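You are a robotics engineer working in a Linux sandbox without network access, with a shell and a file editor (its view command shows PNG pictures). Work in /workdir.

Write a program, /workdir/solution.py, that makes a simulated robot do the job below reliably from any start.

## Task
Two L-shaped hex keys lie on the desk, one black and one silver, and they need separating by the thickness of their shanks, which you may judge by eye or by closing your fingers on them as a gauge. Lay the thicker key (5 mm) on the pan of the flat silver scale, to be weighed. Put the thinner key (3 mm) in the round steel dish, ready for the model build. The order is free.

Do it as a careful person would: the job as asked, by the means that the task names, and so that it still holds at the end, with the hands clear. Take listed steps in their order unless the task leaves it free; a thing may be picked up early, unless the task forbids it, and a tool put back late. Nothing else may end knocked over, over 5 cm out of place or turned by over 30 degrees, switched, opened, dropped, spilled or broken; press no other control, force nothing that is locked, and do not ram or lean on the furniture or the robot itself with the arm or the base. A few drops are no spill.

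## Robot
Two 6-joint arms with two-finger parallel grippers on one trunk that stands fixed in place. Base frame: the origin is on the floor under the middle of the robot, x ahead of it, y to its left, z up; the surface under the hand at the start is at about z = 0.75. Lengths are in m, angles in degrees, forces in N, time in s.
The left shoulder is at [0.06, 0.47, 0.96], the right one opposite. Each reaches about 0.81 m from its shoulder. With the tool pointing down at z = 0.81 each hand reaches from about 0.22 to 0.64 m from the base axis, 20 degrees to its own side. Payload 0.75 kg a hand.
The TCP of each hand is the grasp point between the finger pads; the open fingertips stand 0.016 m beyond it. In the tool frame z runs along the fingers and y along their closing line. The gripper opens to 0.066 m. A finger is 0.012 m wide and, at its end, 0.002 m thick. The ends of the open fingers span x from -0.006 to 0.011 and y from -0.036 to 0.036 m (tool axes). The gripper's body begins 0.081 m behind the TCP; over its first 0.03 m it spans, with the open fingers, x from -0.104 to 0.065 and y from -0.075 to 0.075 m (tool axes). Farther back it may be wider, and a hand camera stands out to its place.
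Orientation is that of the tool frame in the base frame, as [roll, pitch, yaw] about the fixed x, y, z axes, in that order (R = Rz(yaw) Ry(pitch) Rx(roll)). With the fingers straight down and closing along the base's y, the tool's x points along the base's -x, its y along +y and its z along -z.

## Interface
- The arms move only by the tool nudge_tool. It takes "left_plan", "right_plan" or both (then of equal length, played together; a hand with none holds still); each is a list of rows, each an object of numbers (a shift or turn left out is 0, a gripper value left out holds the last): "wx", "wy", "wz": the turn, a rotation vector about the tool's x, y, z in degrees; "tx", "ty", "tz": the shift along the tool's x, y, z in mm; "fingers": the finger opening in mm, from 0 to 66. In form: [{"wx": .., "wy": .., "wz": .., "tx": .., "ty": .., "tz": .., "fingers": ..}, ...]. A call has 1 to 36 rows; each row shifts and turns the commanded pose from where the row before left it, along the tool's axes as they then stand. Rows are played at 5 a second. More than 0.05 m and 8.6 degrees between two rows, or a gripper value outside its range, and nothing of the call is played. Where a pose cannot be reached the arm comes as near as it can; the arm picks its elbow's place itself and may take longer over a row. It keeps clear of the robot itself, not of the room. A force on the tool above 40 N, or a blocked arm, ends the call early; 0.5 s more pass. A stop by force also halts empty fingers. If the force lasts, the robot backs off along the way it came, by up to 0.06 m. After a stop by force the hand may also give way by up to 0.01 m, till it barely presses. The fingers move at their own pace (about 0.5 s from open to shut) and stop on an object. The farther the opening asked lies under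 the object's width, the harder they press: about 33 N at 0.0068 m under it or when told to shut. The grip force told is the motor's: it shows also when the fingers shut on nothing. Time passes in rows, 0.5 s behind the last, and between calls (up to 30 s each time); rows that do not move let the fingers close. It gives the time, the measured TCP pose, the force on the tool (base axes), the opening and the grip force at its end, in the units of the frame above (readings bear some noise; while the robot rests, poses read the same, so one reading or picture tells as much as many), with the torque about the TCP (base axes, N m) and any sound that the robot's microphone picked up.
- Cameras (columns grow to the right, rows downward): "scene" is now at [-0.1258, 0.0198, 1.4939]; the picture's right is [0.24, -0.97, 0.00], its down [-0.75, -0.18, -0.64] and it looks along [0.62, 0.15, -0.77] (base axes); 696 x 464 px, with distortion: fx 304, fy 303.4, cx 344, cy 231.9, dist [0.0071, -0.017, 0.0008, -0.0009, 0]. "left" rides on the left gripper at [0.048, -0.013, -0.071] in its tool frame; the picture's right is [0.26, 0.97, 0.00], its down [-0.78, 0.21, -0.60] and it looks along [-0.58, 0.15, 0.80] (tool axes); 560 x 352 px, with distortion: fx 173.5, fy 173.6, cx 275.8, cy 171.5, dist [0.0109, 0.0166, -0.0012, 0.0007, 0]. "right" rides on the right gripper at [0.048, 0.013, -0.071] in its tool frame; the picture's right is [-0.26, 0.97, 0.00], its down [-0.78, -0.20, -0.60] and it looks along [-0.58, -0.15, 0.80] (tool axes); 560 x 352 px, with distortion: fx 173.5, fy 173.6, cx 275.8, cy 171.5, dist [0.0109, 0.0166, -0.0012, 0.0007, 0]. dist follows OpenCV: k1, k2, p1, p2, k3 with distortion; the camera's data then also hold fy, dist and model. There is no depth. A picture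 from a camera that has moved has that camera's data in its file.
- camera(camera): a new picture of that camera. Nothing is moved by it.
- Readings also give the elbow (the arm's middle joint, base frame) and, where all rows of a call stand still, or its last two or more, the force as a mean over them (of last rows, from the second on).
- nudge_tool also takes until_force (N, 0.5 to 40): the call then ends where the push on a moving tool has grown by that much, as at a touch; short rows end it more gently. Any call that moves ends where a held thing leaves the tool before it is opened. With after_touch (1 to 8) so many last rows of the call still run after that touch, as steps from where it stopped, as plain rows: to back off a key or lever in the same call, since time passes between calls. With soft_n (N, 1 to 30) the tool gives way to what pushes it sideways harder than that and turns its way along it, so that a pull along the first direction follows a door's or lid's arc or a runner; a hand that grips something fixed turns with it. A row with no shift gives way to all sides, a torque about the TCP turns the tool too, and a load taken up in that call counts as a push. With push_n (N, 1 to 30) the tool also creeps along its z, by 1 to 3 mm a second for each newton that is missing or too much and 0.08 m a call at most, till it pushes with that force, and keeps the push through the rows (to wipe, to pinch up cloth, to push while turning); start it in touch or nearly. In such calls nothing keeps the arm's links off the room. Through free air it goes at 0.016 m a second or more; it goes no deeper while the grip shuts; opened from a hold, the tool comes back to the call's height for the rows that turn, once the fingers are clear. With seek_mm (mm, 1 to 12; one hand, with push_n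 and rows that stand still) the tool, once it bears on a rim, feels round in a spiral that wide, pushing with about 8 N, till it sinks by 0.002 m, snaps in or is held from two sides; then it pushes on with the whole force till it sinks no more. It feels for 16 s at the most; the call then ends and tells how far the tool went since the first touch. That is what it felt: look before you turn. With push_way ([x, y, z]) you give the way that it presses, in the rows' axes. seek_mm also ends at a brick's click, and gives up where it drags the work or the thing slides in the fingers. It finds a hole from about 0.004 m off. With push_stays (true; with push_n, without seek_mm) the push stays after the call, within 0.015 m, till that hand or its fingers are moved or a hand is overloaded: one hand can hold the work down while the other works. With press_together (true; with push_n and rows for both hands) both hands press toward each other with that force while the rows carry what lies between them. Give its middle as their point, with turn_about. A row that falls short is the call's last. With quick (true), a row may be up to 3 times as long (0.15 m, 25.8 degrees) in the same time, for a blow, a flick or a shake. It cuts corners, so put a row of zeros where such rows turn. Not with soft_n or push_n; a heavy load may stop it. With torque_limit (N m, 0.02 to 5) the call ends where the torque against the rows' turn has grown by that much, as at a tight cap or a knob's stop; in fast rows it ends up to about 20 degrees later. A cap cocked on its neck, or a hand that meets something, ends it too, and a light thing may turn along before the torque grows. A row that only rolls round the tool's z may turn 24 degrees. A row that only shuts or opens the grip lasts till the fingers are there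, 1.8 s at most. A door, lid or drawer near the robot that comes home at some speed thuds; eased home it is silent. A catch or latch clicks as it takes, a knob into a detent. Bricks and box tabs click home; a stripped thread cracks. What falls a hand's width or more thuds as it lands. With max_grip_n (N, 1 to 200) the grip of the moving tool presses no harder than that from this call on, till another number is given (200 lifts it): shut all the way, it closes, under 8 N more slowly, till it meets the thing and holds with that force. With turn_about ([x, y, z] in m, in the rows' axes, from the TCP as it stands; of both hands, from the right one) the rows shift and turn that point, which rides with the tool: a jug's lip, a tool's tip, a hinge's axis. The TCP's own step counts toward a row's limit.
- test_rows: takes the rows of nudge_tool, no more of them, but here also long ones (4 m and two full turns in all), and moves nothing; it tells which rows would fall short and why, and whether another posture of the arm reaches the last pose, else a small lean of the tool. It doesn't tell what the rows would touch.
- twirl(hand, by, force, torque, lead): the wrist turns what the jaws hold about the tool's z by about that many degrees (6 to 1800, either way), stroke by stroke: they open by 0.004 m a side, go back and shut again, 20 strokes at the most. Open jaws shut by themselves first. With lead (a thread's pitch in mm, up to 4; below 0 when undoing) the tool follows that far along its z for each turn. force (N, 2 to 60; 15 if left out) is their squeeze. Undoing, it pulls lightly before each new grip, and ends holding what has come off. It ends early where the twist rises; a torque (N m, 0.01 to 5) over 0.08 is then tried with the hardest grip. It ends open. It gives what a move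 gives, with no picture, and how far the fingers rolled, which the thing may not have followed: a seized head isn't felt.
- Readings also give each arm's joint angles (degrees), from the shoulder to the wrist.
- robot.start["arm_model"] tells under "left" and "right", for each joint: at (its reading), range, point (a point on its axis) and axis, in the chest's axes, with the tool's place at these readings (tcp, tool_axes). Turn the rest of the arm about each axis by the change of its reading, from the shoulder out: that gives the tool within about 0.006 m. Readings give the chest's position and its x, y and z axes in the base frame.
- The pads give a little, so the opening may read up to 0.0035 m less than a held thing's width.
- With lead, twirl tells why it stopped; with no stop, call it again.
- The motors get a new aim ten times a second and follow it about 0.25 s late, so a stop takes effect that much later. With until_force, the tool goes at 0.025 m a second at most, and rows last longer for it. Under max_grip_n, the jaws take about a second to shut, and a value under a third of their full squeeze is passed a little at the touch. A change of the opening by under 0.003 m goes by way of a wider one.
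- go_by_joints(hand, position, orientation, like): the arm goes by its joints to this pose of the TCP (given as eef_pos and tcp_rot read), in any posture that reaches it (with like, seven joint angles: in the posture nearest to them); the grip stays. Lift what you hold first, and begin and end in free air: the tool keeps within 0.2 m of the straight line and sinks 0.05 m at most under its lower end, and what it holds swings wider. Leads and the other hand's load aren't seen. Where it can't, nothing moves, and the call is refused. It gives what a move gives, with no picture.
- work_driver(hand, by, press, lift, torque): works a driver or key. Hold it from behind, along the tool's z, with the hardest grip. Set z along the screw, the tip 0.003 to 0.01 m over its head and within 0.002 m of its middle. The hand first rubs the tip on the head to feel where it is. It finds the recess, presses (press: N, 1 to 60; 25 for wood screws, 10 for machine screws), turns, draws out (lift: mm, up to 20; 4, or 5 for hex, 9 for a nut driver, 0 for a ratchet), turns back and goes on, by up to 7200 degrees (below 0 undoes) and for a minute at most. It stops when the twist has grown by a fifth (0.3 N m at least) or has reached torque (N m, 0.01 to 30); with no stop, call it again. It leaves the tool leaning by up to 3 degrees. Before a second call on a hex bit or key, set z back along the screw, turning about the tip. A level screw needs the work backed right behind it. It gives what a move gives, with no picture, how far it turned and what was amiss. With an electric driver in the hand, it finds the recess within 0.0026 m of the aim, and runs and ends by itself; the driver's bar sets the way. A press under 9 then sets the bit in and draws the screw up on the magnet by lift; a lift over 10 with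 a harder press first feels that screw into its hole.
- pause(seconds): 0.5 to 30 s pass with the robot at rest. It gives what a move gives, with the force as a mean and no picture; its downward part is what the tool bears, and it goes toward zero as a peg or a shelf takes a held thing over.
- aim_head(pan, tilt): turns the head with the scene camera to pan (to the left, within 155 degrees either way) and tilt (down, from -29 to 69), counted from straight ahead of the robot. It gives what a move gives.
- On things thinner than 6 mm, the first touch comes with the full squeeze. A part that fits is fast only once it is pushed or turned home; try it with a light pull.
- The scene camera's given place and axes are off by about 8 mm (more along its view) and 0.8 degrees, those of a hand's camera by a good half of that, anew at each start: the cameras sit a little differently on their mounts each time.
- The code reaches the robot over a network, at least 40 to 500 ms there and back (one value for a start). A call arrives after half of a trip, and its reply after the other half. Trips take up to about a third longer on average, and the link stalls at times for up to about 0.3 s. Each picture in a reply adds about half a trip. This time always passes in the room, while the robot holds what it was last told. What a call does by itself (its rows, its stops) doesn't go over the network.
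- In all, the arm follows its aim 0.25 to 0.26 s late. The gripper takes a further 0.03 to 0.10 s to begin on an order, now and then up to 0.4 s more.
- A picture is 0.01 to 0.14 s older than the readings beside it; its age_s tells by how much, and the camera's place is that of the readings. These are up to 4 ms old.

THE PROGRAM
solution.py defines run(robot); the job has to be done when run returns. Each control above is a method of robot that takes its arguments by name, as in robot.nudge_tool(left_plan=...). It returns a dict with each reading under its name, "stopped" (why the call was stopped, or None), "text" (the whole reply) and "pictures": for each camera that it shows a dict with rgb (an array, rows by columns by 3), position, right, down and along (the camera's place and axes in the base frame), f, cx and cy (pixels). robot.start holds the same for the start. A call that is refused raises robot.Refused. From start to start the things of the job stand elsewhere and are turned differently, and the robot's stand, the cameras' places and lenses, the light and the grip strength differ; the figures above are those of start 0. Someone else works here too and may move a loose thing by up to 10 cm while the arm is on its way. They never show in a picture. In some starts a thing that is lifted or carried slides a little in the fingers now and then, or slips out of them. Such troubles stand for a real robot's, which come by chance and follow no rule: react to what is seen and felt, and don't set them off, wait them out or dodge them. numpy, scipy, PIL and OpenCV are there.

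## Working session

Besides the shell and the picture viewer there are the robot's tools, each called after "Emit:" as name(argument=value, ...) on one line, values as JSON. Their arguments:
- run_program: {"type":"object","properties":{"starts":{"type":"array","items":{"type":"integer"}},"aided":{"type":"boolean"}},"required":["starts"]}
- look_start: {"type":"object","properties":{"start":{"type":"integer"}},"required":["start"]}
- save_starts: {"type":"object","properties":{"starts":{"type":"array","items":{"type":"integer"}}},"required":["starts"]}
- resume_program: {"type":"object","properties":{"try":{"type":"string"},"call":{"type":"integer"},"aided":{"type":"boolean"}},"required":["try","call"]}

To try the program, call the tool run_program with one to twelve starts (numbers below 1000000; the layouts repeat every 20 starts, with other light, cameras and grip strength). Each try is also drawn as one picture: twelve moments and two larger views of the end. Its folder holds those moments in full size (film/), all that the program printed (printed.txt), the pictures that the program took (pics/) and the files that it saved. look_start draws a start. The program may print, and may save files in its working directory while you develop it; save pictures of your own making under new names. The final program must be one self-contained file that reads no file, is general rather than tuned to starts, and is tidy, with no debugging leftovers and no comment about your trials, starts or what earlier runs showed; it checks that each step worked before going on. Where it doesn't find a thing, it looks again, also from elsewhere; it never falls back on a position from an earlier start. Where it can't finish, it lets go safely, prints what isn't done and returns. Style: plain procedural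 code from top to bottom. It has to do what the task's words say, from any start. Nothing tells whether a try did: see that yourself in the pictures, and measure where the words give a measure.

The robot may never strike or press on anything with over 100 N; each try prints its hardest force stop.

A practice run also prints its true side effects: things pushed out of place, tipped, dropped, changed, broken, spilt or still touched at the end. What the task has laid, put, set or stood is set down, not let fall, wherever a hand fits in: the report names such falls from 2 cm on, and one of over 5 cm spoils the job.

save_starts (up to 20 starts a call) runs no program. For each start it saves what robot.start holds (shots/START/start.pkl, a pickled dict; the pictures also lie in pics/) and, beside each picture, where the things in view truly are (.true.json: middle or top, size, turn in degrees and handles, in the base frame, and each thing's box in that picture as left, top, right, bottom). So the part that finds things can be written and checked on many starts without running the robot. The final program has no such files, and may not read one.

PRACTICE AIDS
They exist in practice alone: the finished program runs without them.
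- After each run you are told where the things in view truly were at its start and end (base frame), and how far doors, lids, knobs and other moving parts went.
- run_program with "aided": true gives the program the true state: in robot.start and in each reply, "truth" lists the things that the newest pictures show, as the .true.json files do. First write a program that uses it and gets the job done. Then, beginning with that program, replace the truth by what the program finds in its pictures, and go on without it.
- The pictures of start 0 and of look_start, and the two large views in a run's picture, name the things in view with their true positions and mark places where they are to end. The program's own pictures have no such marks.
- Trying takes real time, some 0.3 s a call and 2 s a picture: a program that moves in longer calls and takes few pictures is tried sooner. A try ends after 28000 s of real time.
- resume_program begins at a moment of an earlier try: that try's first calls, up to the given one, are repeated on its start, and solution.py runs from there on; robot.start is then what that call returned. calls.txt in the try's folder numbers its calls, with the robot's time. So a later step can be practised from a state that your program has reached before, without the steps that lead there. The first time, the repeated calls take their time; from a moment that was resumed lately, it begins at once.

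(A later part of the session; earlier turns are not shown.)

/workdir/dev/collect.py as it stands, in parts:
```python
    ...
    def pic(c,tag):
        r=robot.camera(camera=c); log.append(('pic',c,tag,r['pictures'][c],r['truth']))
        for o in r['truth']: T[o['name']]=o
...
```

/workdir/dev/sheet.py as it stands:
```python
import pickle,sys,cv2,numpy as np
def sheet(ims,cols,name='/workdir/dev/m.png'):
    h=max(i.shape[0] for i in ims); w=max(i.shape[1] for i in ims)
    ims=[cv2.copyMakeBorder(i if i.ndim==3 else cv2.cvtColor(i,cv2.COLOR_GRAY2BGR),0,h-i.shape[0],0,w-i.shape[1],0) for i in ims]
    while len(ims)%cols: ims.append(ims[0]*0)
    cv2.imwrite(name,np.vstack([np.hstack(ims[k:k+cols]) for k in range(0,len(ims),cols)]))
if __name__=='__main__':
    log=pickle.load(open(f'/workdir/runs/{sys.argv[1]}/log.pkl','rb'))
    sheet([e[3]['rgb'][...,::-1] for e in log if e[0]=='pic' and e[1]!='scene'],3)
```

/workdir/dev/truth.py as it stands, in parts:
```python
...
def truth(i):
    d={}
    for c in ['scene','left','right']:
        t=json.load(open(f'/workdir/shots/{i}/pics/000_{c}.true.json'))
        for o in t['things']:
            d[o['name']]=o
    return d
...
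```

Emit:
run_program(starts=[2,3,4,6,7,8,9,13,16,18], aided=true)

```text
start 2: the program ran to its end; ended at 49 s after 33 calls; force stops 0; side effects: none; picture: runs/004_start2/film.png
truly, at the start (base frame, m): 5 mm black hex key middle [0.336, 0.236, 0.752], turned 123.0 degrees; parts scale pan top [0.558, 0.12, 0.768], turned -90.0 degrees; 3 mm silver hex key middle [0.384, -0.097, 0.751], turned 108.0 degrees; steel parts dish middle [0.526, -0.078, 0.76], turned 172.0 degrees; parts scale tare button middle [0.454, 0.065, 0.769], slid to -0.0 (shut 0.0, open 0.002); parts scale middle [0.54, 0.12, 0.759], turned -90.0 degrees; small screwdriver middle [0.636, 0.364, 0.758], turned 7.0 degrees
truly, at the end (base frame, m): 5 mm black hex key middle [0.336, 0.236, 0.752], turned 123.0 degrees; parts scale pan top [0.558, 0.12, 0.768], turned -90.0 degrees; 3 mm silver hex key middle [0.384, -0.097, 0.751], turned 108.0 degrees; steel parts dish middle [0.526, -0.078, 0.76], turned 172.0 degrees; hub carrier middle [0.568, -0.414, 0.766], turned -70.0 degrees; hub carrier middle [0.567, -0.462, 0.766], turned -120.0 degrees; model shock absorber middle [0.567, -0.515, 0.757], turned -90.0 degrees; model shock absorber middle [0.566, -0.55, 0.757], turned -90.0 degrees; small screwdriver middle [0.636, 0.364, 0.758], turned 7.0 degrees; drive shaft middle [0.628, -0.34, 0.753], turned -94.0 degrees; instruction sheet middle [0.385, 0.75, 0.75], its own corners [[0.273, 0.813, 0.75], [0.288, 0.665, 0.75], [0.497, 0.687, 0.75], [0.482, 0.834, 0.75]], 100% lying open; drive shaft middle [0.65, -0.34, 0.753], turned -84.0 degrees; tester knob middle [0.67, -0.495, 0.782], turned to 45.0 degrees (shut 0.0, open 135.0); art brush middle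 [0.65, 0.508, 0.755], turned -1.0 degrees; parts scale tare button middle [0.454, 0.065, 0.769], slid to -0.0 (shut 0.0, open 0.002); parts scale middle [0.54, 0.12, 0.759], turned -90.0 degrees
truly, parts that move: parts scale tare button slides from 0 (shut) to 2 (open) mm: -0 at the start, -0 to -0 on the way, -0 at the end; tester knob turns from 0 (shut) to 135 (open) degrees: 45 at the start, 45 to 45 on the way, 45 at the end; right suspension arm turns from 0 (shut) to 22 (open) degrees: -0 at the start, -0 to -0 on the way, -0 at the end; crown gear turns from 0 (shut) to 360 (open) degrees: -0 at the start, -0 to -0 on the way, -0 at the end

start 3: the program ran to its end; ended at 50 s after 33 calls; force stops 0; side effects: none; picture: runs/004_start3/film.png
truly, at the start (base frame, m): 5 mm black hex key middle [0.37, -0.019, 0.752], turned 147.0 degrees; parts scale pan top [0.558, 0.12, 0.768], turned -90.0 degrees; 3 mm silver hex key middle [0.384, -0.189, 0.751], turned -161.0 degrees; steel parts dish middle [0.537, -0.137, 0.76], turned -121.0 degrees; hub carrier middle [0.568, -0.414, 0.766], turned -70.0 degrees; drive shaft middle [0.628, -0.34, 0.753], turned -94.0 degrees; drive shaft middle [0.65, -0.34, 0.753], turned -84.0 degrees; parts scale tare button middle [0.454, 0.065, 0.769], slid to -0.0 (shut 0.0, open 0.002); hub carrier middle [0.567, -0.462, 0.766], turned -120.0 degrees; model rear wing middle [0.74, -0.35, 0.781], turned -6.0 degrees; gearbox cover middle [0.738, -0.132, 0.761], turned 176.0 degrees; model shock absorber middle [0.567, -0.515, 0.757], turned -90.0 degrees; tester switch middle [0.64, -0.49, 0.78], slid to 0.0 (shut 0.0, open 0.01); shock absorber rod middle [0.592, -0.515, 0.757], slid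 to -0.0 (shut 0.0, open 0.011); parts scale middle [0.54, 0.12, 0.759], turned -90.0 degrees; tester knob middle [0.67, -0.495, 0.782], turned to 45.0 degrees (shut 0.0, open 135.0)
truly, at the end (base frame, m): 5 mm black hex key middle [0.37, -0.019, 0.752], turned 147.0 degrees; parts scale pan top [0.558, 0.12, 0.768], turned -90.0 degrees; 3 mm silver hex key middle [0.384, -0.189, 0.751], turned -161.0 degrees; steel parts dish middle [0.537, -0.137, 0.76], turned -121.0 degrees; hub carrier middle [0.568, -0.414, 0.766], turned -70.0 degrees; hub carrier middle [0.567, -0.462, 0.766], turned -120.0 degrees; model shock absorber middle [0.567, -0.515, 0.757], turned -90.0 degrees; model shock absorber middle [0.566, -0.55, 0.757], turned -90.0 degrees; small screwdriver middle [0.636, 0.364, 0.758], turned 7.0 degrees; drive shaft middle [0.628, -0.34, 0.753], turned -94.0 degrees; instruction sheet middle [0.385, 0.75, 0.75], its own corners [[0.273, 0.813, 0.75], [0.288, 0.665, 0.75], [0.497, 0.687, 0.75], [0.482, 0.834, 0.75]], 100% lying open; tester knob middle [0.67, -0.495, 0.782], turned to 45.0 degrees (shut 0.0, open 135.0); drive shaft middle [0.65, -0.34, 0.753], turned -84.0 degrees; art brush middle [0.65, 0.508, 0.755], turned -1.0 degrees; parts scale tare button middle [0.454, 0.065, 0.769], slid to -0.0 (shut 0.0, open 0.002)
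truly, parts that move: parts scale tare button slides from 0 (shut) to 2 (open) mm: -0 at the start, -0 to -0 on the way, -0 at the end; tester switch slides from 0 (shut) to 10 (open) mm: 0 at the start, 0 to 0 on the way, 0 at the end; shock absorber rod slides from 0 (shut) to 11 (open) mm: -0 at the start, -0 to -0 on the way, -0 at the end; tester knob turns from 0 (shut) to 135 (open) degrees: 45 at the start, 45 to 45 on the way, 45 at the end; right suspension arm turns from 0 (shut) to 22 (open) degrees: -0 at the start, -0 to -0 on the way, -0 at the end; crown gear turns from 0 (shut) to 360 (open) degrees: -0 at the start, -0 to -0 on the way, -0 at the end

start 4: the program ran to its end; ended at 52 s after 33 calls; force stops 0; side effects: none; picture: runs/004_start4/film.png
truly, at the start (base frame, m): 5 mm black hex key middle [0.302, 0.241, 0.752], turned -178.0 degrees; parts scale pan top [0.508, 0.17, 0.768], turned -90.0 degrees; 3 mm silver hex key middle [0.315, 0.003, 0.751], turned -129.0 degrees; steel parts dish middle [0.463, 0.006, 0.76], turned 170.0 degrees; steel washer middle [0.482, -0.015, 0.755], turned 170.0 degrees; parts scale tare button middle [0.404, 0.115, 0.769], slid to -0.0 (shut 0.0, open 0.002); steel washer middle [0.489, 0.005, 0.755], turned -150.0 degrees; parts scale middle [0.49, 0.17, 0.759], turned -90.0 degrees; small screwdriver middle [0.585, 0.414, 0.758], turned 7.0 degrees; gearbox cover middle [0.688, -0.082, 0.761], turned 176.0 degrees; drive shaft middle [0.578, -0.29, 0.753], turned -94.0 degrees; drive shaft middle [0.6, -0.29, 0.753], turned -84.0 degrees; thread lock tube middle [0.679, 0.338, 0.756], turned 39.0 degrees; hub carrier middle [0.518, -0.364, 0.766], turned -70.0 degrees
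truly, at the end (base frame, m): 5 mm black hex key middle [0.302, 0.241, 0.752], turned -178.0 degrees; parts scale pan top [0.508, 0.17, 0.768], turned -90.0 degrees; 3 mm silver hex key middle [0.315, 0.003, 0.751], turned -129.0 degrees; steel parts dish middle [0.463, 0.006, 0.76], turned 170.0 degrees; hub carrier middle [0.517, -0.411, 0.766], turned -120.0 degrees; hub carrier middle [0.518, -0.364, 0.766], turned -70.0 degrees; model shock absorber middle [0.517, -0.465, 0.757], turned -90.0 degrees; model shock absorber middle [0.517, -0.5, 0.757], turned -90.0 degrees; small screwdriver middle [0.585, 0.414, 0.758], turned 7.0 degrees; tester knob middle [0.62, -0.445, 0.782], turned to 45.0 degrees (shut 0.0, open 135.0); parts scale middle [0.49, 0.17, 0.759], turned -90.0 degrees; parts scale tare button middle [0.404, 0.115, 0.769], slid to -0.0 (shut 0.0, open 0.002); servo tester middle [0.631, -0.445, 0.763], turned -90.0 degrees; drive shaft middle [0.6, -0.29, 0.753], turned -84.0 degrees; narrow model wheel middle [0.525, -0.685, 0.771], turned -40.0 degrees; art brush middle [0.6, 0.558, 0.755], turned -1.0 degrees
truly, parts that move: parts scale tare button slides from 0 (shut) to 2 (open) mm: -0 at the start, -0 to -0 on the way, -0 at the end; tester knob turns from 0 (shut) to 135 (open) degrees: 45 at the start, 45 to 45 on the way, 45 at the end; right suspension arm turns from 0 (shut) to 22 (open) degrees: -0 at the start, -0 to -0 on the way, -0 at the end; crown gear turns from 0 (shut) to 360 (open) degrees: -0 at the start, -0 to -0 on the way, -0 at the end; shock absorber rod slides from 0 (shut) to 11 (open) mm: -0 at the start, -0 to -0 on the way, -0 at the end

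start 6: the program ran to its end; ended at 53 s after 33 calls; force stops 0; side effects: none; picture: runs/004_start6/film.png
truly, at the start (base frame, m): 5 mm black hex key middle [0.33, -0.026, 0.752], turned -99.0 degrees; parts scale pan top [0.508, 0.07, 0.768], turned -90.0 degrees; 3 mm silver hex key middle [0.376, -0.181, 0.751], turned 71.0 degrees; steel parts dish middle [0.504, -0.169, 0.76], turned -109.0 degrees; parts scale tare button middle [0.404, 0.015, 0.769], slid to -0.0 (shut 0.0, open 0.002); steel washer middle [0.528, -0.154, 0.755], turned -109.0 degrees; parts scale middle [0.49, 0.07, 0.759], turned -90.0 degrees; drive shaft middle [0.578, -0.39, 0.753], turned -94.0 degrees; hub carrier middle [0.518, -0.464, 0.766], turned -70.0 degrees; drive shaft middle [0.6, -0.39, 0.753], turned -84.0 degrees; gearbox cover middle [0.688, -0.182, 0.761], turned 176.0 degrees; hub carrier middle [0.517, -0.512, 0.766], turned -120.0 degrees; small screwdriver middle [0.585, 0.314, 0.758], turned 7.0 degrees; model rear wing middle [0.69, -0.4, 0.781], turned -6.0 degrees; model shock absorber middle [0.516, -0.565, 0.757], turned -90.0 degrees; tester knob middle [0.62, -0.545, 0.782], turned to 45.0 degrees (shut 0.0, open 135.0)
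truly, at the end (base frame, m): 5 mm black hex key middle [0.33, -0.026, 0.752], turned -99.0 degrees; parts scale pan top [0.508, 0.07, 0.768], turned -90.0 degrees; 3 mm silver hex key middle [0.376, -0.181, 0.751], turned 71.0 degrees; steel parts dish middle [0.504, -0.169, 0.76], turned -109.0 degrees; hub carrier middle [0.518, -0.464, 0.766], turned -70.0 degrees; hub carrier middle [0.517, -0.512, 0.766], turned -120.0 degrees; model shock absorber middle [0.516, -0.565, 0.757], turned -90.0 degrees; small screwdriver middle [0.585, 0.314, 0.758], turned 7.0 degrees; drive shaft middle [0.578, -0.39, 0.753], turned -94.0 degrees; shock absorber rod middle [0.542, -0.565, 0.757], slid to -0.0 (shut 0.0, open 0.011); instruction sheet middle [0.335, 0.7, 0.75], its own corners [[0.223, 0.763, 0.75], [0.238, 0.615, 0.75], [0.447, 0.637, 0.75], [0.432, 0.784, 0.75]], 100% lying open; model shock absorber middle [0.516, -0.6, 0.757], turned -90.0 degrees; shock absorber rod middle [0.542, -0.6, 0.757], slid to -0.0 (shut 0.0, open 0.011); drive shaft middle [0.6, -0.39, 0.753], turned -84.0 degrees; art brush middle [0.6, 0.458, 0.755], turned -1.0 degrees; art brush middle [0.615, 0.43, 0.755], turned 2.0 degrees
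truly, parts that move: parts scale tare button slides from 0 (shut) to 2 (open) mm: -0 at the start, -0 to -0 on the way, -0 at the end; tester knob turns from 0 (shut) to 135 (open) degrees: 45 at the start, 45 to 45 on the way, 45 at the end; right suspension arm turns from 0 (shut) to 22 (open) degrees: -0 at the start, -0 to -0 on the way, -0 at the end; crown gear turns from 0 (shut) to 360 (open) degrees: -0 at the start, -0 to -0 on the way, -0 at the end; shock absorber rod slides from 0 (shut) to 11 (open) mm: -0 at the start, -0 to -0 on the way, -0 at the end; pinion shaft turns from 0 (shut) to 360 (open) degrees: -0 at the start, -0 to -0 on the way, -0 at the end

start 7: the program ran to its end; ended at 50 s after 33 calls; force stops 0; side effects: none; picture: runs/004_start7/film.png
truly, at the start (base frame, m): 5 mm black hex key middle [0.369, -0.01, 0.752], turned 150.0 degrees; parts scale pan top [0.608, 0.07, 0.768], turned -90.0 degrees; 3 mm silver hex key middle [0.391, -0.172, 0.751], turned -141.0 degrees; steel parts dish middle [0.54, -0.259, 0.76], turned -137.0 degrees; parts scale tare button middle [0.504, 0.015, 0.769], slid to -0.0 (shut 0.0, open 0.002); parts scale middle [0.59, 0.07, 0.759], turned -90.0 degrees; hub carrier middle [0.618, -0.464, 0.766], turned -70.0 degrees
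truly, at the end (base frame, m): 5 mm black hex key middle [0.369, -0.01, 0.752], turned 150.0 degrees; parts scale pan top [0.608, 0.07, 0.768], turned -90.0 degrees; 3 mm silver hex key middle [0.391, -0.172, 0.751], turned -141.0 degrees; steel parts dish middle [0.54, -0.259, 0.76], turned -137.0 degrees; steel washer middle [0.568, -0.257, 0.755], turned -137.0 degrees; hub carrier middle [0.618, -0.464, 0.766], turned -70.0 degrees; instruction sheet middle [0.435, 0.7, 0.75], its own corners [[0.323, 0.763, 0.75], [0.338, 0.615, 0.75], [0.547, 0.637, 0.75], [0.532, 0.784, 0.75]], 100% lying open; hub carrier middle [0.617, -0.512, 0.766], turned -120.0 degrees; model shock absorber middle [0.616, -0.565, 0.757], turned -90.0 degrees; small screwdriver middle [0.685, 0.314, 0.758], turned 7.0 degrees; model shock absorber middle [0.616, -0.6, 0.757], turned -90.0 degrees; shock absorber rod middle [0.642, -0.565, 0.757], slid to -0.0 (shut 0.0, open 0.011); drive shaft middle [0.678, -0.39, 0.753], turned -94.0 degrees
truly, parts that move: parts scale tare button slides from 0 (shut) to 2 (open) mm: -0 at the start, -0 to -0 on the way, -0 at the end; shock absorber rod slides from 0 (shut) to 11 (open) mm: -0 at the start, -0 to -0 on the way, -0 at the end; right suspension arm turns from 0 (shut) to 22 (open) degrees: -0 at the start, -0 to -0 on the way, -0 at the end; crown gear turns from 0 (shut) to 360 (open) degrees: -0 at the start, -0 to -0 on the way, -0 at the end; left suspension arm turns from 0 (shut) to 22 (open) degrees: -0 at the start, -0 to -0 on the way, -0 at the end; pinion shaft turns from 0 (shut) to 360 (open) degrees: -0 at the start, -0 to -0 on the way, -0 at the end; tester switch slides from 0 (shut) to 10 (open) mm: 0 at the start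, 0 to 0 on the way, 0 at the end

start 8: the program ran to its end; ended at 59 s after 33 calls; force stops 0; side effects: none; picture: runs/004_start8/film.png
truly, at the start (base frame, m): 5 mm black hex key middle [0.3, 0.048, 0.752], turned 56.0 degrees; parts scale pan top [0.558, 0.07, 0.768], turned -90.0 degrees; 3 mm silver hex key middle [0.433, -0.26, 0.751], turned -34.0 degrees; steel parts dish middle [0.427, -0.096, 0.76], turned -109.0 degrees; parts scale tare button middle [0.454, 0.015, 0.769], slid to -0.0 (shut 0.0, open 0.002); steel washer middle [0.451, -0.081, 0.755], turned -109.0 degrees; steel washer middle [0.433, -0.071, 0.755], turned -69.0 degrees; parts scale middle [0.54, 0.07, 0.759], turned -90.0 degrees; hub carrier middle [0.568, -0.464, 0.766], turned -70.0 degrees; drive shaft middle [0.628, -0.39, 0.753], turned -94.0 degrees; drive shaft middle [0.65, -0.39, 0.753], turned -84.0 degrees; hub carrier middle [0.567, -0.512, 0.766], turned -120.0 degrees
truly, at the end (base frame, m): 5 mm black hex key middle [0.3, 0.048, 0.752], turned 56.0 degrees; parts scale pan top [0.558, 0.07, 0.768], turned -90.0 degrees; 3 mm silver hex key middle [0.433, -0.26, 0.751], turned -34.0 degrees; steel parts dish middle [0.427, -0.096, 0.76], turned -109.0 degrees; hub carrier middle [0.568, -0.464, 0.766], turned -70.0 degrees; hub carrier middle [0.567, -0.512, 0.766], turned -120.0 degrees; instruction sheet middle [0.385, 0.7, 0.75], its own corners [[0.273, 0.763, 0.75], [0.288, 0.615, 0.75], [0.497, 0.637, 0.75], [0.482, 0.784, 0.75]], 100% lying open; model shock absorber middle [0.566, -0.565, 0.757], turned -90.0 degrees; small screwdriver middle [0.635, 0.314, 0.758], turned 7.0 degrees; model shock absorber middle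 [0.566, -0.6, 0.757], turned -90.0 degrees; drive shaft middle [0.628, -0.39, 0.753], turned -94.0 degrees; drive shaft middle [0.65, -0.39, 0.753], turned -84.0 degrees; art brush middle [0.65, 0.458, 0.755], turned -1.0 degrees; steel washer middle [0.451, -0.081, 0.755], turned -109.0 degrees; steel washer middle [0.433, -0.071, 0.755], turned -69.0 degrees; tester knob middle [0.67, -0.545, 0.782], turned to 45.0 degrees (shut 0.0, open 135.0)
truly, parts that move: parts scale tare button slides from 0 (shut) to 2 (open) mm: -0 at the start, -0 to -0 on the way, -0 at the end; tester knob turns from 0 (shut) to 135 (open) degrees: 45 at the start, 45 to 45 on the way, 45 at the end; right suspension arm turns from 0 (shut) to 22 (open) degrees: -0 at the start, -0 to -0 on the way, -0 at the end; crown gear turns from 0 (shut) to 360 (open) degrees: -0 at the start, -0 to -0 on the way, -0 at the end; tester switch slides from 0 (shut) to 10 (open) mm: 0 at the start, 0 to 0 on the way, 0 at the end; shock absorber rod slides from 0 (shut) to 11 (open) mm: -0 at the start, -0 to -0 on the way, -0 at the end

start 9: the program ran to its end; ended at 48 s after 33 calls; force stops 0; side effects: none; picture: runs/004_start9/film.png
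truly, at the start (base frame, m): 5 mm black hex key middle [0.316, 0.273, 0.752], turned -46.0 degrees; parts scale pan top [0.508, 0.17, 0.768], turned -90.0 degrees; 3 mm silver hex key middle [0.419, 0.004, 0.751], turned 13.0 degrees; steel parts dish middle [0.482, -0.082, 0.76], turned -68.0 degrees; parts scale middle [0.49, 0.17, 0.759], turned -90.0 degrees; parts scale tare button middle [0.404, 0.115, 0.769], slid to -0.0 (shut 0.0, open 0.002); small screwdriver middle [0.586, 0.414, 0.758], turned 7.0 degrees; steel washer middle [0.469, -0.059, 0.755], turned -28.0 degrees; steel washer middle [0.49, -0.055, 0.755], turned -68.0 degrees; thread lock tube middle [0.679, 0.338, 0.756], turned 39.0 degrees; art brush middle [0.615, 0.53, 0.755], turned 2.0 degrees; drive cup middle [0.754, 0.232, 0.756], turned 47.0 degrees; art brush middle [0.6, 0.558, 0.755], turned -1.0 degrees
truly, at the end (base frame, m): 5 mm black hex key middle [0.316, 0.273, 0.752], turned -46.0 degrees; parts scale pan top [0.508, 0.17, 0.768], turned -90.0 degrees; 3 mm silver hex key middle [0.419, 0.004, 0.751], turned 13.0 degrees; steel parts dish middle [0.482, -0.082, 0.76], turned -68.0 degrees; hub carrier middle [0.517, -0.412, 0.766], turned -120.0 degrees; hub carrier middle [0.518, -0.364, 0.766], turned -70.0 degrees; model shock absorber middle [0.517, -0.465, 0.757], turned -90.0 degrees; model shock absorber middle [0.517, -0.5, 0.757], turned -90.0 degrees; shock absorber rod middle [0.542, -0.465, 0.757], slid to -0.0 (shut 0.0, open 0.011); small screwdriver middle [0.586, 0.414, 0.758], turned 7.0 degrees; tester knob middle [0.62, -0.445, 0.782], turned to 45.0 degrees (shut 0.0, open 135.0); drive shaft middle [0.578, -0.29, 0.753], turned -94.0 degrees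; parts scale middle [0.49, 0.17, 0.759], turned -90.0 degrees; parts scale tare button middle [0.404, 0.115, 0.769], slid to -0.0 (shut 0.0, open 0.002); servo tester middle [0.631, -0.445, 0.763], turned -90.0 degrees; drive shaft middle [0.6, -0.29, 0.753], turned -84.0 degrees
truly, parts that move: parts scale tare button slides from 0 (shut) to 2 (open) mm: -0 at the start, -0 to -0 on the way, -0 at the end; tester knob turns from 0 (shut) to 135 (open) degrees: 45 at the start, 45 to 45 on the way, 45 at the end; right suspension arm turns from 0 (shut) to 22 (open) degrees: -0 at the start, -0 to -0 on the way, -0 at the end; crown gear turns from 0 (shut) to 360 (open) degrees: -0 at the start, -0 to -0 on the way, -0 at the end; shock absorber rod slides from 0 (shut) to 11 (open) mm: -0 at the start, -0 to -0 on the way, -0 at the end

start 13: the program ran to its end; ended at 48 s after 33 calls; force stops 0; side effects: none; picture: runs/004_start13/film.png
truly, at the start (base frame, m): 5 mm black hex key middle [0.353, 0.201, 0.752], turned 6.0 degrees; parts scale pan top [0.558, 0.17, 0.768], turned -90.0 degrees; 3 mm silver hex key middle [0.425, -0.139, 0.751], turned -115.0 degrees; steel parts dish middle [0.601, -0.157, 0.76], turned 171.0 degrees; parts scale tare button middle [0.454, 0.115, 0.769], slid to -0.0 (shut 0.0, open 0.002); parts scale middle [0.54, 0.17, 0.759], turned -90.0 degrees; small screwdriver middle [0.636, 0.414, 0.758], turned 7.0 degrees; hub carrier middle [0.568, -0.364, 0.766], turned -70.0 degrees; drive shaft middle [0.628, -0.29, 0.753], turned -94.0 degrees
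truly, at the end (base frame, m): 5 mm black hex key middle [0.381, 0.262, 0.752], turned -15.0 degrees; parts scale pan top [0.558, 0.17, 0.768], turned -90.0 degrees; 3 mm silver hex key middle [0.425, -0.139, 0.751], turned -115.0 degrees; steel parts dish middle [0.601, -0.157, 0.76], turned 171.0 degrees; hub carrier middle [0.567, -0.412, 0.766], turned -120.0 degrees; hub carrier middle [0.568, -0.364, 0.766], turned -70.0 degrees; model shock absorber middle [0.567, -0.465, 0.757], turned -90.0 degrees; model shock absorber middle [0.567, -0.5, 0.757], turned -90.0 degrees; small screwdriver middle [0.636, 0.414, 0.758], turned 7.0 degrees; parts scale tare button middle [0.454, 0.115, 0.769], slid to -0.0 (shut 0.0, open 0.002); parts scale middle [0.54, 0.17, 0.759], turned -90.0 degrees; tester knob middle [0.67, -0.445, 0.782], turned to 45.0 degrees (shut 0.0, open 135.0); drive shaft middle [0.628, -0.29, 0.753], turned -94.0 degrees; narrow model wheel middle [0.575, -0.685, 0.771], turned -40.0 degrees; drive shaft middle [0.65, -0.29, 0.753], turned -84.0 degrees; servo tester middle [0.681, -0.445, 0.763], turned -90.0 degrees
truly, parts that move: parts scale tare button slides from 0 (shut) to 2 (open) mm: -0 at the start, -0 to -0 on the way, -0 at the end; tester knob turns from 0 (shut) to 135 (open) degrees: 45 at the start, 45 to 45 on the way, 45 at the end; right suspension arm turns from 0 (shut) to 22 (open) degrees: -0 at the start, -0 to -0 on the way, -0 at the end; crown gear turns from 0 (shut) to 360 (open) degrees: -0 at the start, -0 to -0 on the way, -0 at the end; pinion shaft turns from 0 (shut) to 360 (open) degrees: -0 at the start, -0 to -0 on the way, -0 at the end; tester switch slides from 0 (shut) to 10 (open) mm: 0 at the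 start, 0 to 0 on the way, 0 at the end

start 16: the program ran to its end; ended at 52 s after 33 calls; force stops 0; side effects: none; picture: runs/004_start16/film.png
truly, at the start (base frame, m): 5 mm black hex key middle [0.347, 0.173, 0.752], turned -108.0 degrees; parts scale pan top [0.608, 0.12, 0.768], turned -90.0 degrees; 3 mm silver hex key middle [0.489, -0.143, 0.751], turned 34.0 degrees; steel parts dish middle [0.542, -0.242, 0.76], turned 58.0 degrees; parts scale tare button middle [0.504, 0.065, 0.769], slid to -0.0 (shut 0.0, open 0.002); parts scale middle [0.59, 0.12, 0.759], turned -90.0 degrees; steel washer middle [0.515, -0.251, 0.755], turned 58.0 degrees; steel washer middle [0.531, -0.266, 0.755], turned 98.0 degrees
truly, at the end (base frame, m): 5 mm black hex key middle [0.347, 0.173, 0.752], turned -108.0 degrees; parts scale pan top [0.608, 0.12, 0.768], turned -90.0 degrees; 3 mm silver hex key middle [0.489, -0.143, 0.751], turned 34.0 degrees; steel parts dish middle [0.542, -0.242, 0.76], turned 58.0 degrees; steel washer middle [0.515, -0.251, 0.755], turned 58.0 degrees; steel washer middle [0.531, -0.266, 0.755], turned 98.0 degrees; wheel nut middle [0.615, -0.415, 0.78], turned -70.0 degrees; hub carrier middle [0.618, -0.414, 0.766], turned -70.0 degrees; hub carrier middle [0.617, -0.462, 0.766], turned -120.0 degrees; model shock absorber middle [0.617, -0.515, 0.757], turned -90.0 degrees; model shock absorber middle [0.616, -0.55, 0.757], turned -90.0 degrees; small screwdriver middle [0.686, 0.364, 0.758], turned 7.0 degrees; shock absorber rod middle [0.642, -0.515, 0.757], slid to -0.0 (shut 0.0, open 0.011); instruction sheet middle [0.435, 0.75, 0.75], its own corners [[0.323, 0.813, 0.75], [0.338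, 0.665, 0.75], [0.547, 0.687, 0.75], [0.532, 0.834, 0.75]], 100% lying open
truly, parts that move: parts scale tare button slides from 0 (shut) to 2 (open) mm: -0 at the start, -0 to -0 on the way, -0 at the end; right suspension arm turns from 0 (shut) to 22 (open) degrees: -0 at the start, -0 to -0 on the way, -0 at the end; crown gear turns from 0 (shut) to 360 (open) degrees: -0 at the start, -0 to -0 on the way, -0 at the end; left suspension arm turns from 0 (shut) to 22 (open) degrees: -0 at the start, -0 to -0 on the way, -0 at the end; shock absorber rod slides from 0 (shut) to 11 (open) mm: -0 at the start, -0 to -0 on the way, -0 at the end; tester knob turns from 0 (shut) to 135 (open) degrees: 45 at the start, 45 to 45 on the way, 45 at the end; tester switch slides from 0 (shut) to 10 (open) mm: 0 at the start, 0 to 0 on the way, 0 at the end

start 18: the program ran to its end; ended at 66 s after 33 calls; force stops 0; side effects: none; picture: runs/004_start18/film.png
truly, at the start (base frame, m): 5 mm black hex key middle [0.336, 0.211, 0.752], turned -136.0 degrees; parts scale pan top [0.558, 0.07, 0.768], turned -90.0 degrees; 3 mm silver hex key middle [0.464, -0.051, 0.751], turned -8.0 degrees; steel parts dish middle [0.542, -0.212, 0.76], turned -78.0 degrees; parts scale tare button middle [0.454, 0.015, 0.769], slid to -0.0 (shut 0.0, open 0.002); parts scale middle [0.54, 0.07, 0.759], turned -90.0 degrees; small screwdriver middle [0.635, 0.314, 0.758], turned 7.0 degrees
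truly, at the end (base frame, m): 5 mm black hex key middle [0.336, 0.211, 0.752], turned -136.0 degrees; parts scale pan top [0.558, 0.07, 0.768], turned -90.0 degrees; 3 mm silver hex key middle [0.464, -0.051, 0.751], turned -8.0 degrees; steel parts dish middle [0.542, -0.212, 0.76], turned -78.0 degrees; hub carrier middle [0.568, -0.464, 0.766], turned -70.0 degrees; hub carrier middle [0.567, -0.511, 0.766], turned -120.0 degrees; instruction sheet middle [0.385, 0.7, 0.75], its own corners [[0.273, 0.763, 0.75], [0.288, 0.615, 0.75], [0.497, 0.637, 0.75], [0.482, 0.785, 0.75]], 100% lying open; model shock absorber middle [0.567, -0.565, 0.757], turned -90.0 degrees; small screwdriver middle [0.635, 0.314, 0.758], turned 7.0 degrees; model shock absorber middle [0.567, -0.6, 0.757], turned -90.0 degrees; steel washer middle [0.533, -0.187, 0.755], turned -38.0 degrees; drive shaft middle [0.628, -0.39, 0.753], turned -94.0 degrees; drive shaft middle [0.65, -0.39, 0.753], turned -84.0 degrees; art brush middle [0.65, 0.458, 0.755], turned -1.0 degrees; tester knob middle [0.67, -0.545, 0.782], turned to 45.0 degrees (shut 0.0, open 135.0); art brush middle [0.665, 0.43, 0.755], turned 2.0 degrees
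truly, parts that move: parts scale tare button slides from 0 (shut) to 2 (open) mm: -0 at the start, -0 to -0 on the way, -0 at the end; tester knob turns from 0 (shut) to 135 (open) degrees: 45 at the start, 45 to 45 on the way, 45 at the end; right suspension arm turns from 0 (shut) to 22 (open) degrees: -0 at the start, -0 to -0 on the way, -0 at the end; crown gear turns from 0 (shut) to 360 (open) degrees: -0 at the start, -0 to -0 on the way, -0 at the end; left suspension arm turns from 0 (shut) to 22 (open) degrees: -0 at the start, -0 to -0 on the way, -0 at the end; pinion shaft turns from 0 (shut) to 360 (open) degrees: -0 at the start, -0 to -0 on the way, -0 at the end; tester switch slides from 0 (shut) to 10 (open) mm: 0 at the start, 0 to 0 on the way, 0 at the end
```

```bash
cd /workdir/dev; cat > data.py <<'E'
import pickle,glob,re,numpy as np,cv2
from sheet import sheet
def logs(pat='00[34]_*'):
    for d in sorted(glob.glob(f'/workdir/runs/{pat}'),key=lambda s:int(s.split('start')[-1])):
        try: yield int(d.split('start')[-1]),pickle.load(open(d+'/log.pkl','rb'))
        except FileNotFoundError: pass
def pics(pat='00[34]_*'):
    """yields start, cam, tag, picture, truth dict, last reading"""
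    from truth import truth
    for s,log in logs(pat):
        T=truth(s%20); last=None
        for e in log:
            if e[0]=='move': last=e[4]
            else:
                for o in e[4]: T[o['name']]=o
                yield s,e[1],e[2],e[3],dict(T),last
def project(pic,P):
    d=np.asarray(P,float)-pic['position']
    z=d@pic['along']; zz=np.maximum(z,1e-3); x=d@pic['right']/zz; y=d@pic['down']/zz
    k1,k2,p1,p2,k3=pic['dist']; r2=np.minimum(x*x+y*y,9); g=1+r2*(k1+r2*(k2+r2*k3))
    return np.stack([pic['cx']+pic['f']*(x*g+2*p1*x*y+p2*(r2+2*x*x)),pic['cy']+pic['fy']*(y*g+p1*(r2+2*y*y)+2*p2*x*y)],-1)
def top(pic,c,half,res,z):
    n=int(half/res); a=np.arange(-n,n+1)*res
    X,Y=np.meshgrid(c[0]+a,c[1]+a,indexing='ij')
    uv=project(pic,np.stack([X,Y,X*0+z],-1)).astype(np.float32)
    return cv2.remap(pic['rgb'],uv[...,0],uv[...,1],cv2.INTER_CUBIC)
E
python3 -c "
from data import *
ims=[]
for s,c,tag,p,T,l in pics():
    if tag=='park':
        im=top(p,(0.44,-0.05 if s!=10 else -0.2),0.32,0.0016,0.752)[::-1,::-1,::-1].copy(); cv2.putText(im,str(s),(5,20),0,0.6,(0,0,255),2); ims.append(im)
sheet(ims[:12],4)
"
```

```text
(no output)
```

View /workdir/dev/m.png

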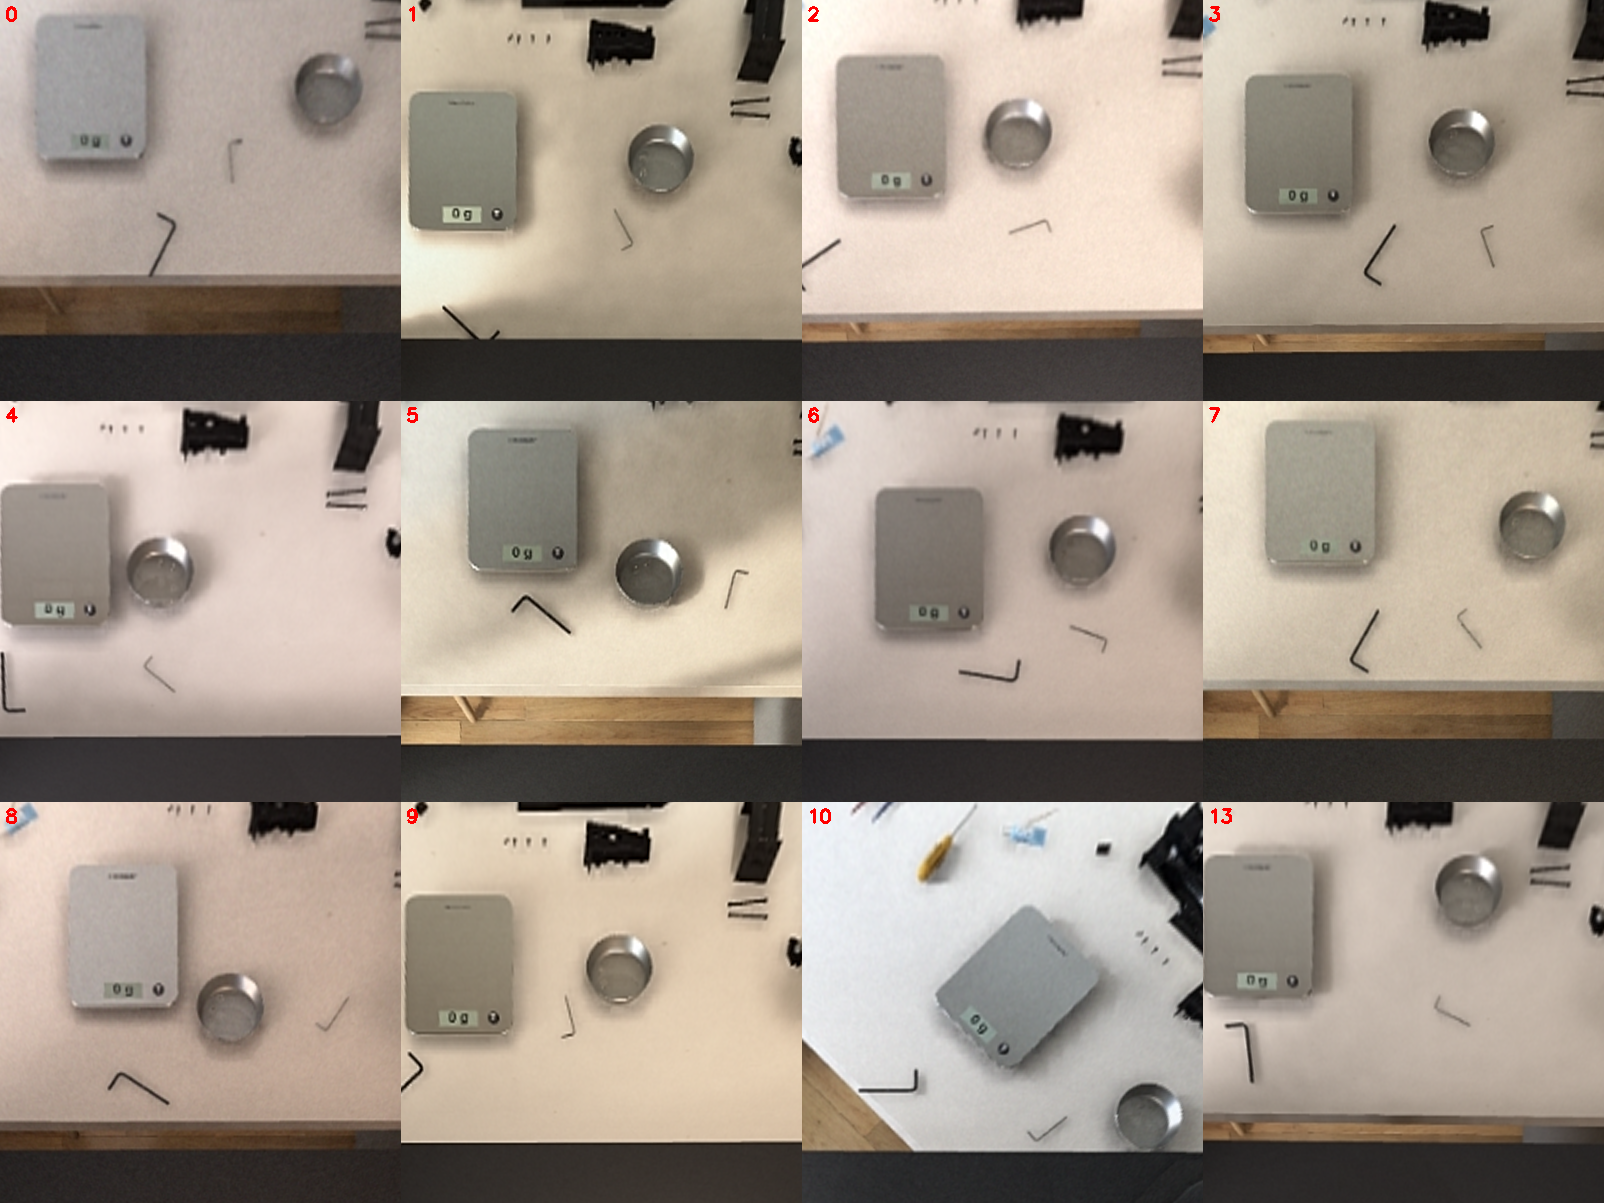

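```bash
cd /workdir/dev; python3 -c "
from data import *
ims={}
for s,c,tag,p,T,l in pics():
    if tag.startswith('3 mm'):
        k=T['3 mm silver hex key']
        im=top(p,k['centre'],0.055,0.0005,0.7515)[::-1,::-1,::-1].copy(); cv2.putText(im,str(s)+tag[-5:],(5,20),0,0.6,(0,0,255),1)
        a=np.radians(k['yaw']); R=np.array([[np.cos(a),-np.sin(a)],[np.sin(a),np.cos(a)]])
        for q in [(-.0325,-.01),(.031,-.01),(.031,.0115)]:
            w=R@q; cv2.circle(im,(int(110-w[1]/0.0005),int(110-w[0]/0.0005)),2,(0,0,255),-1)
        ims.setdefault(tag,[]).append(im)
sheet(sum(ims.values(),[]),7)
"
```

```text
(no output)
```

View /workdir/dev/m.png

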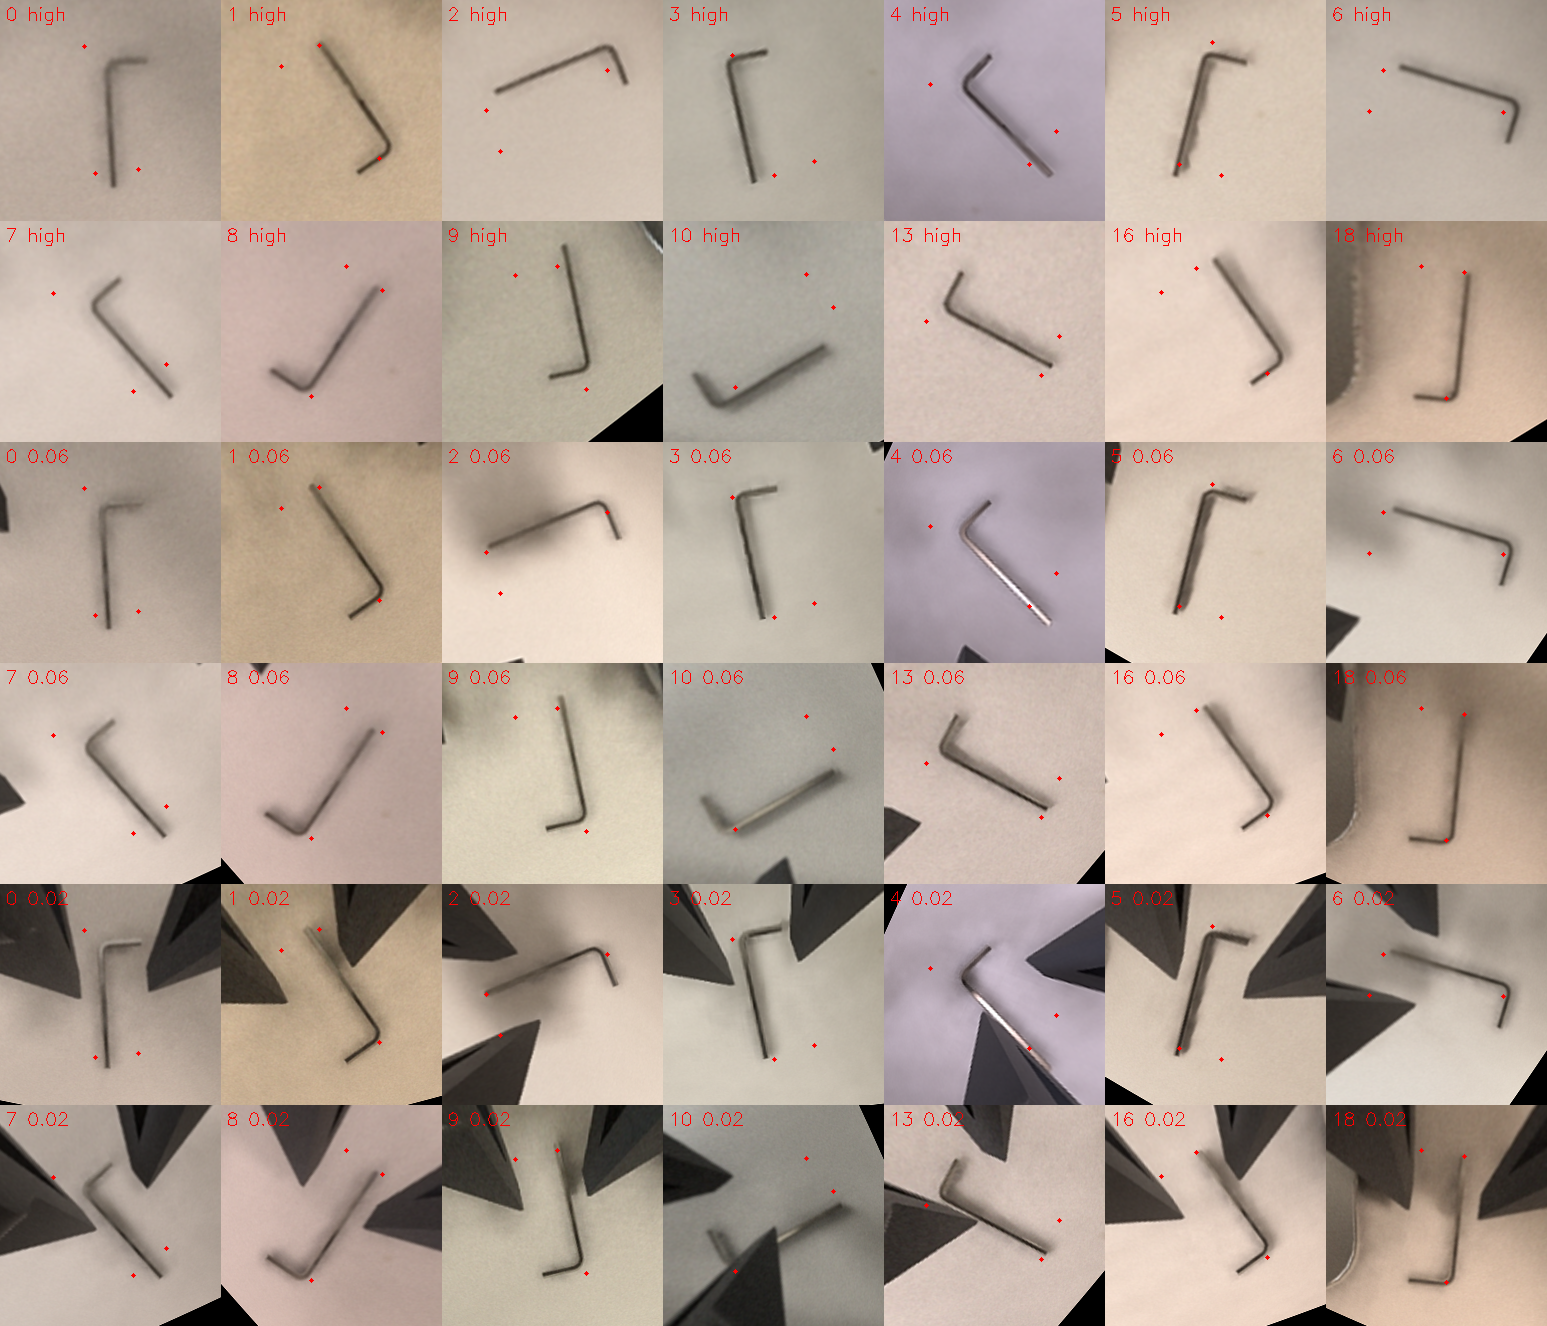

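```bash
cd /workdir/dev; cat > fing.py <<'E'
from data import *
from scipy.spatial.transform import Rotation as Rot
def tool(l,h): return np.array(l[h+'_eef_pos']),Rot.from_euler('xyz',l[h+'_tcp_rot'],degrees=True).as_matrix()
if __name__=='__main__':
    acc={}; pos={}
    for s,c,tag,p,T,l in pics():
        if c=='scene': continue
        t,R=tool(l,c); w=int(round(l[c+'_gripper_width']*100))
        pos.setdefault(c,{})[s]=(R.T@(p['position']-t)*1000).round(1)
        # view on the tool plane z=16mm
        xs=np.arange(0.03,-0.07,-0.0004); ys=np.arange(-0.11,0.11,0.0004)
        X,Y=np.meshgrid(xs,ys,indexing='ij'); P=np.stack([X,Y,X*0+0.016],-1)@R.T+t
        uv=project(p,P).astype(np.float32); im=cv2.remap(p['rgb'],uv[...,0],uv[...,1],cv2.INTER_LINEAR).astype(float).mean(2)
        acc.setdefault((w,c),[]).append(im/np.percentile(im,85))
    for c in pos: print(c,np.array(list(pos[c].values()))[:6])
    ims=[]
    for k in sorted(acc):
        im=cv2.cvtColor((np.clip(np.median(acc[k],0),0,1)**.7*255).astype(np.uint8),cv2.COLOR_GRAY2BGR)
        for x in range(20,-70,-10): cv2.line(im,(0,int((30-x)/.4)),(549,int((30-x)/.4)),(0,0,255) if x==0 else (0,160,0),1)
        for y in range(-100,110,20): cv2.line(im,(int((y+110)/.4),0),(int((y+110)/.4),249),(0,0,255) if y==0 else (0,160,0),1)
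        ims.append(im); print(k,len(acc[k]))
    sheet(ims,2)
E
python3 fing.py
```

```text
left [[ 47.8 -13.1 -71.1]
 [ 48.7 -12.2 -71.6]
 [ 47.7 -13.3 -71.2]
 [ 47.6 -12.7 -71.5]
 [ 48.1 -12.9 -71.8]
 [ 47.6 -12.7 -71.1]]
right [[ 47.8  11.6 -70.5]
 [ 48.8  13.5 -71. ]
 [ 47.5  11.9 -70.4]
 [ 47.1  12.5 -70.6]
 [ 47.   13.1 -71.2]
 [ 49.2  12.6 -70.6]]
(0, 'left') 28
(0, 'right') 28
(3, 'left') 14
(3, 'right') 14
(7, 'left') 42
(7, 'right') 42
```

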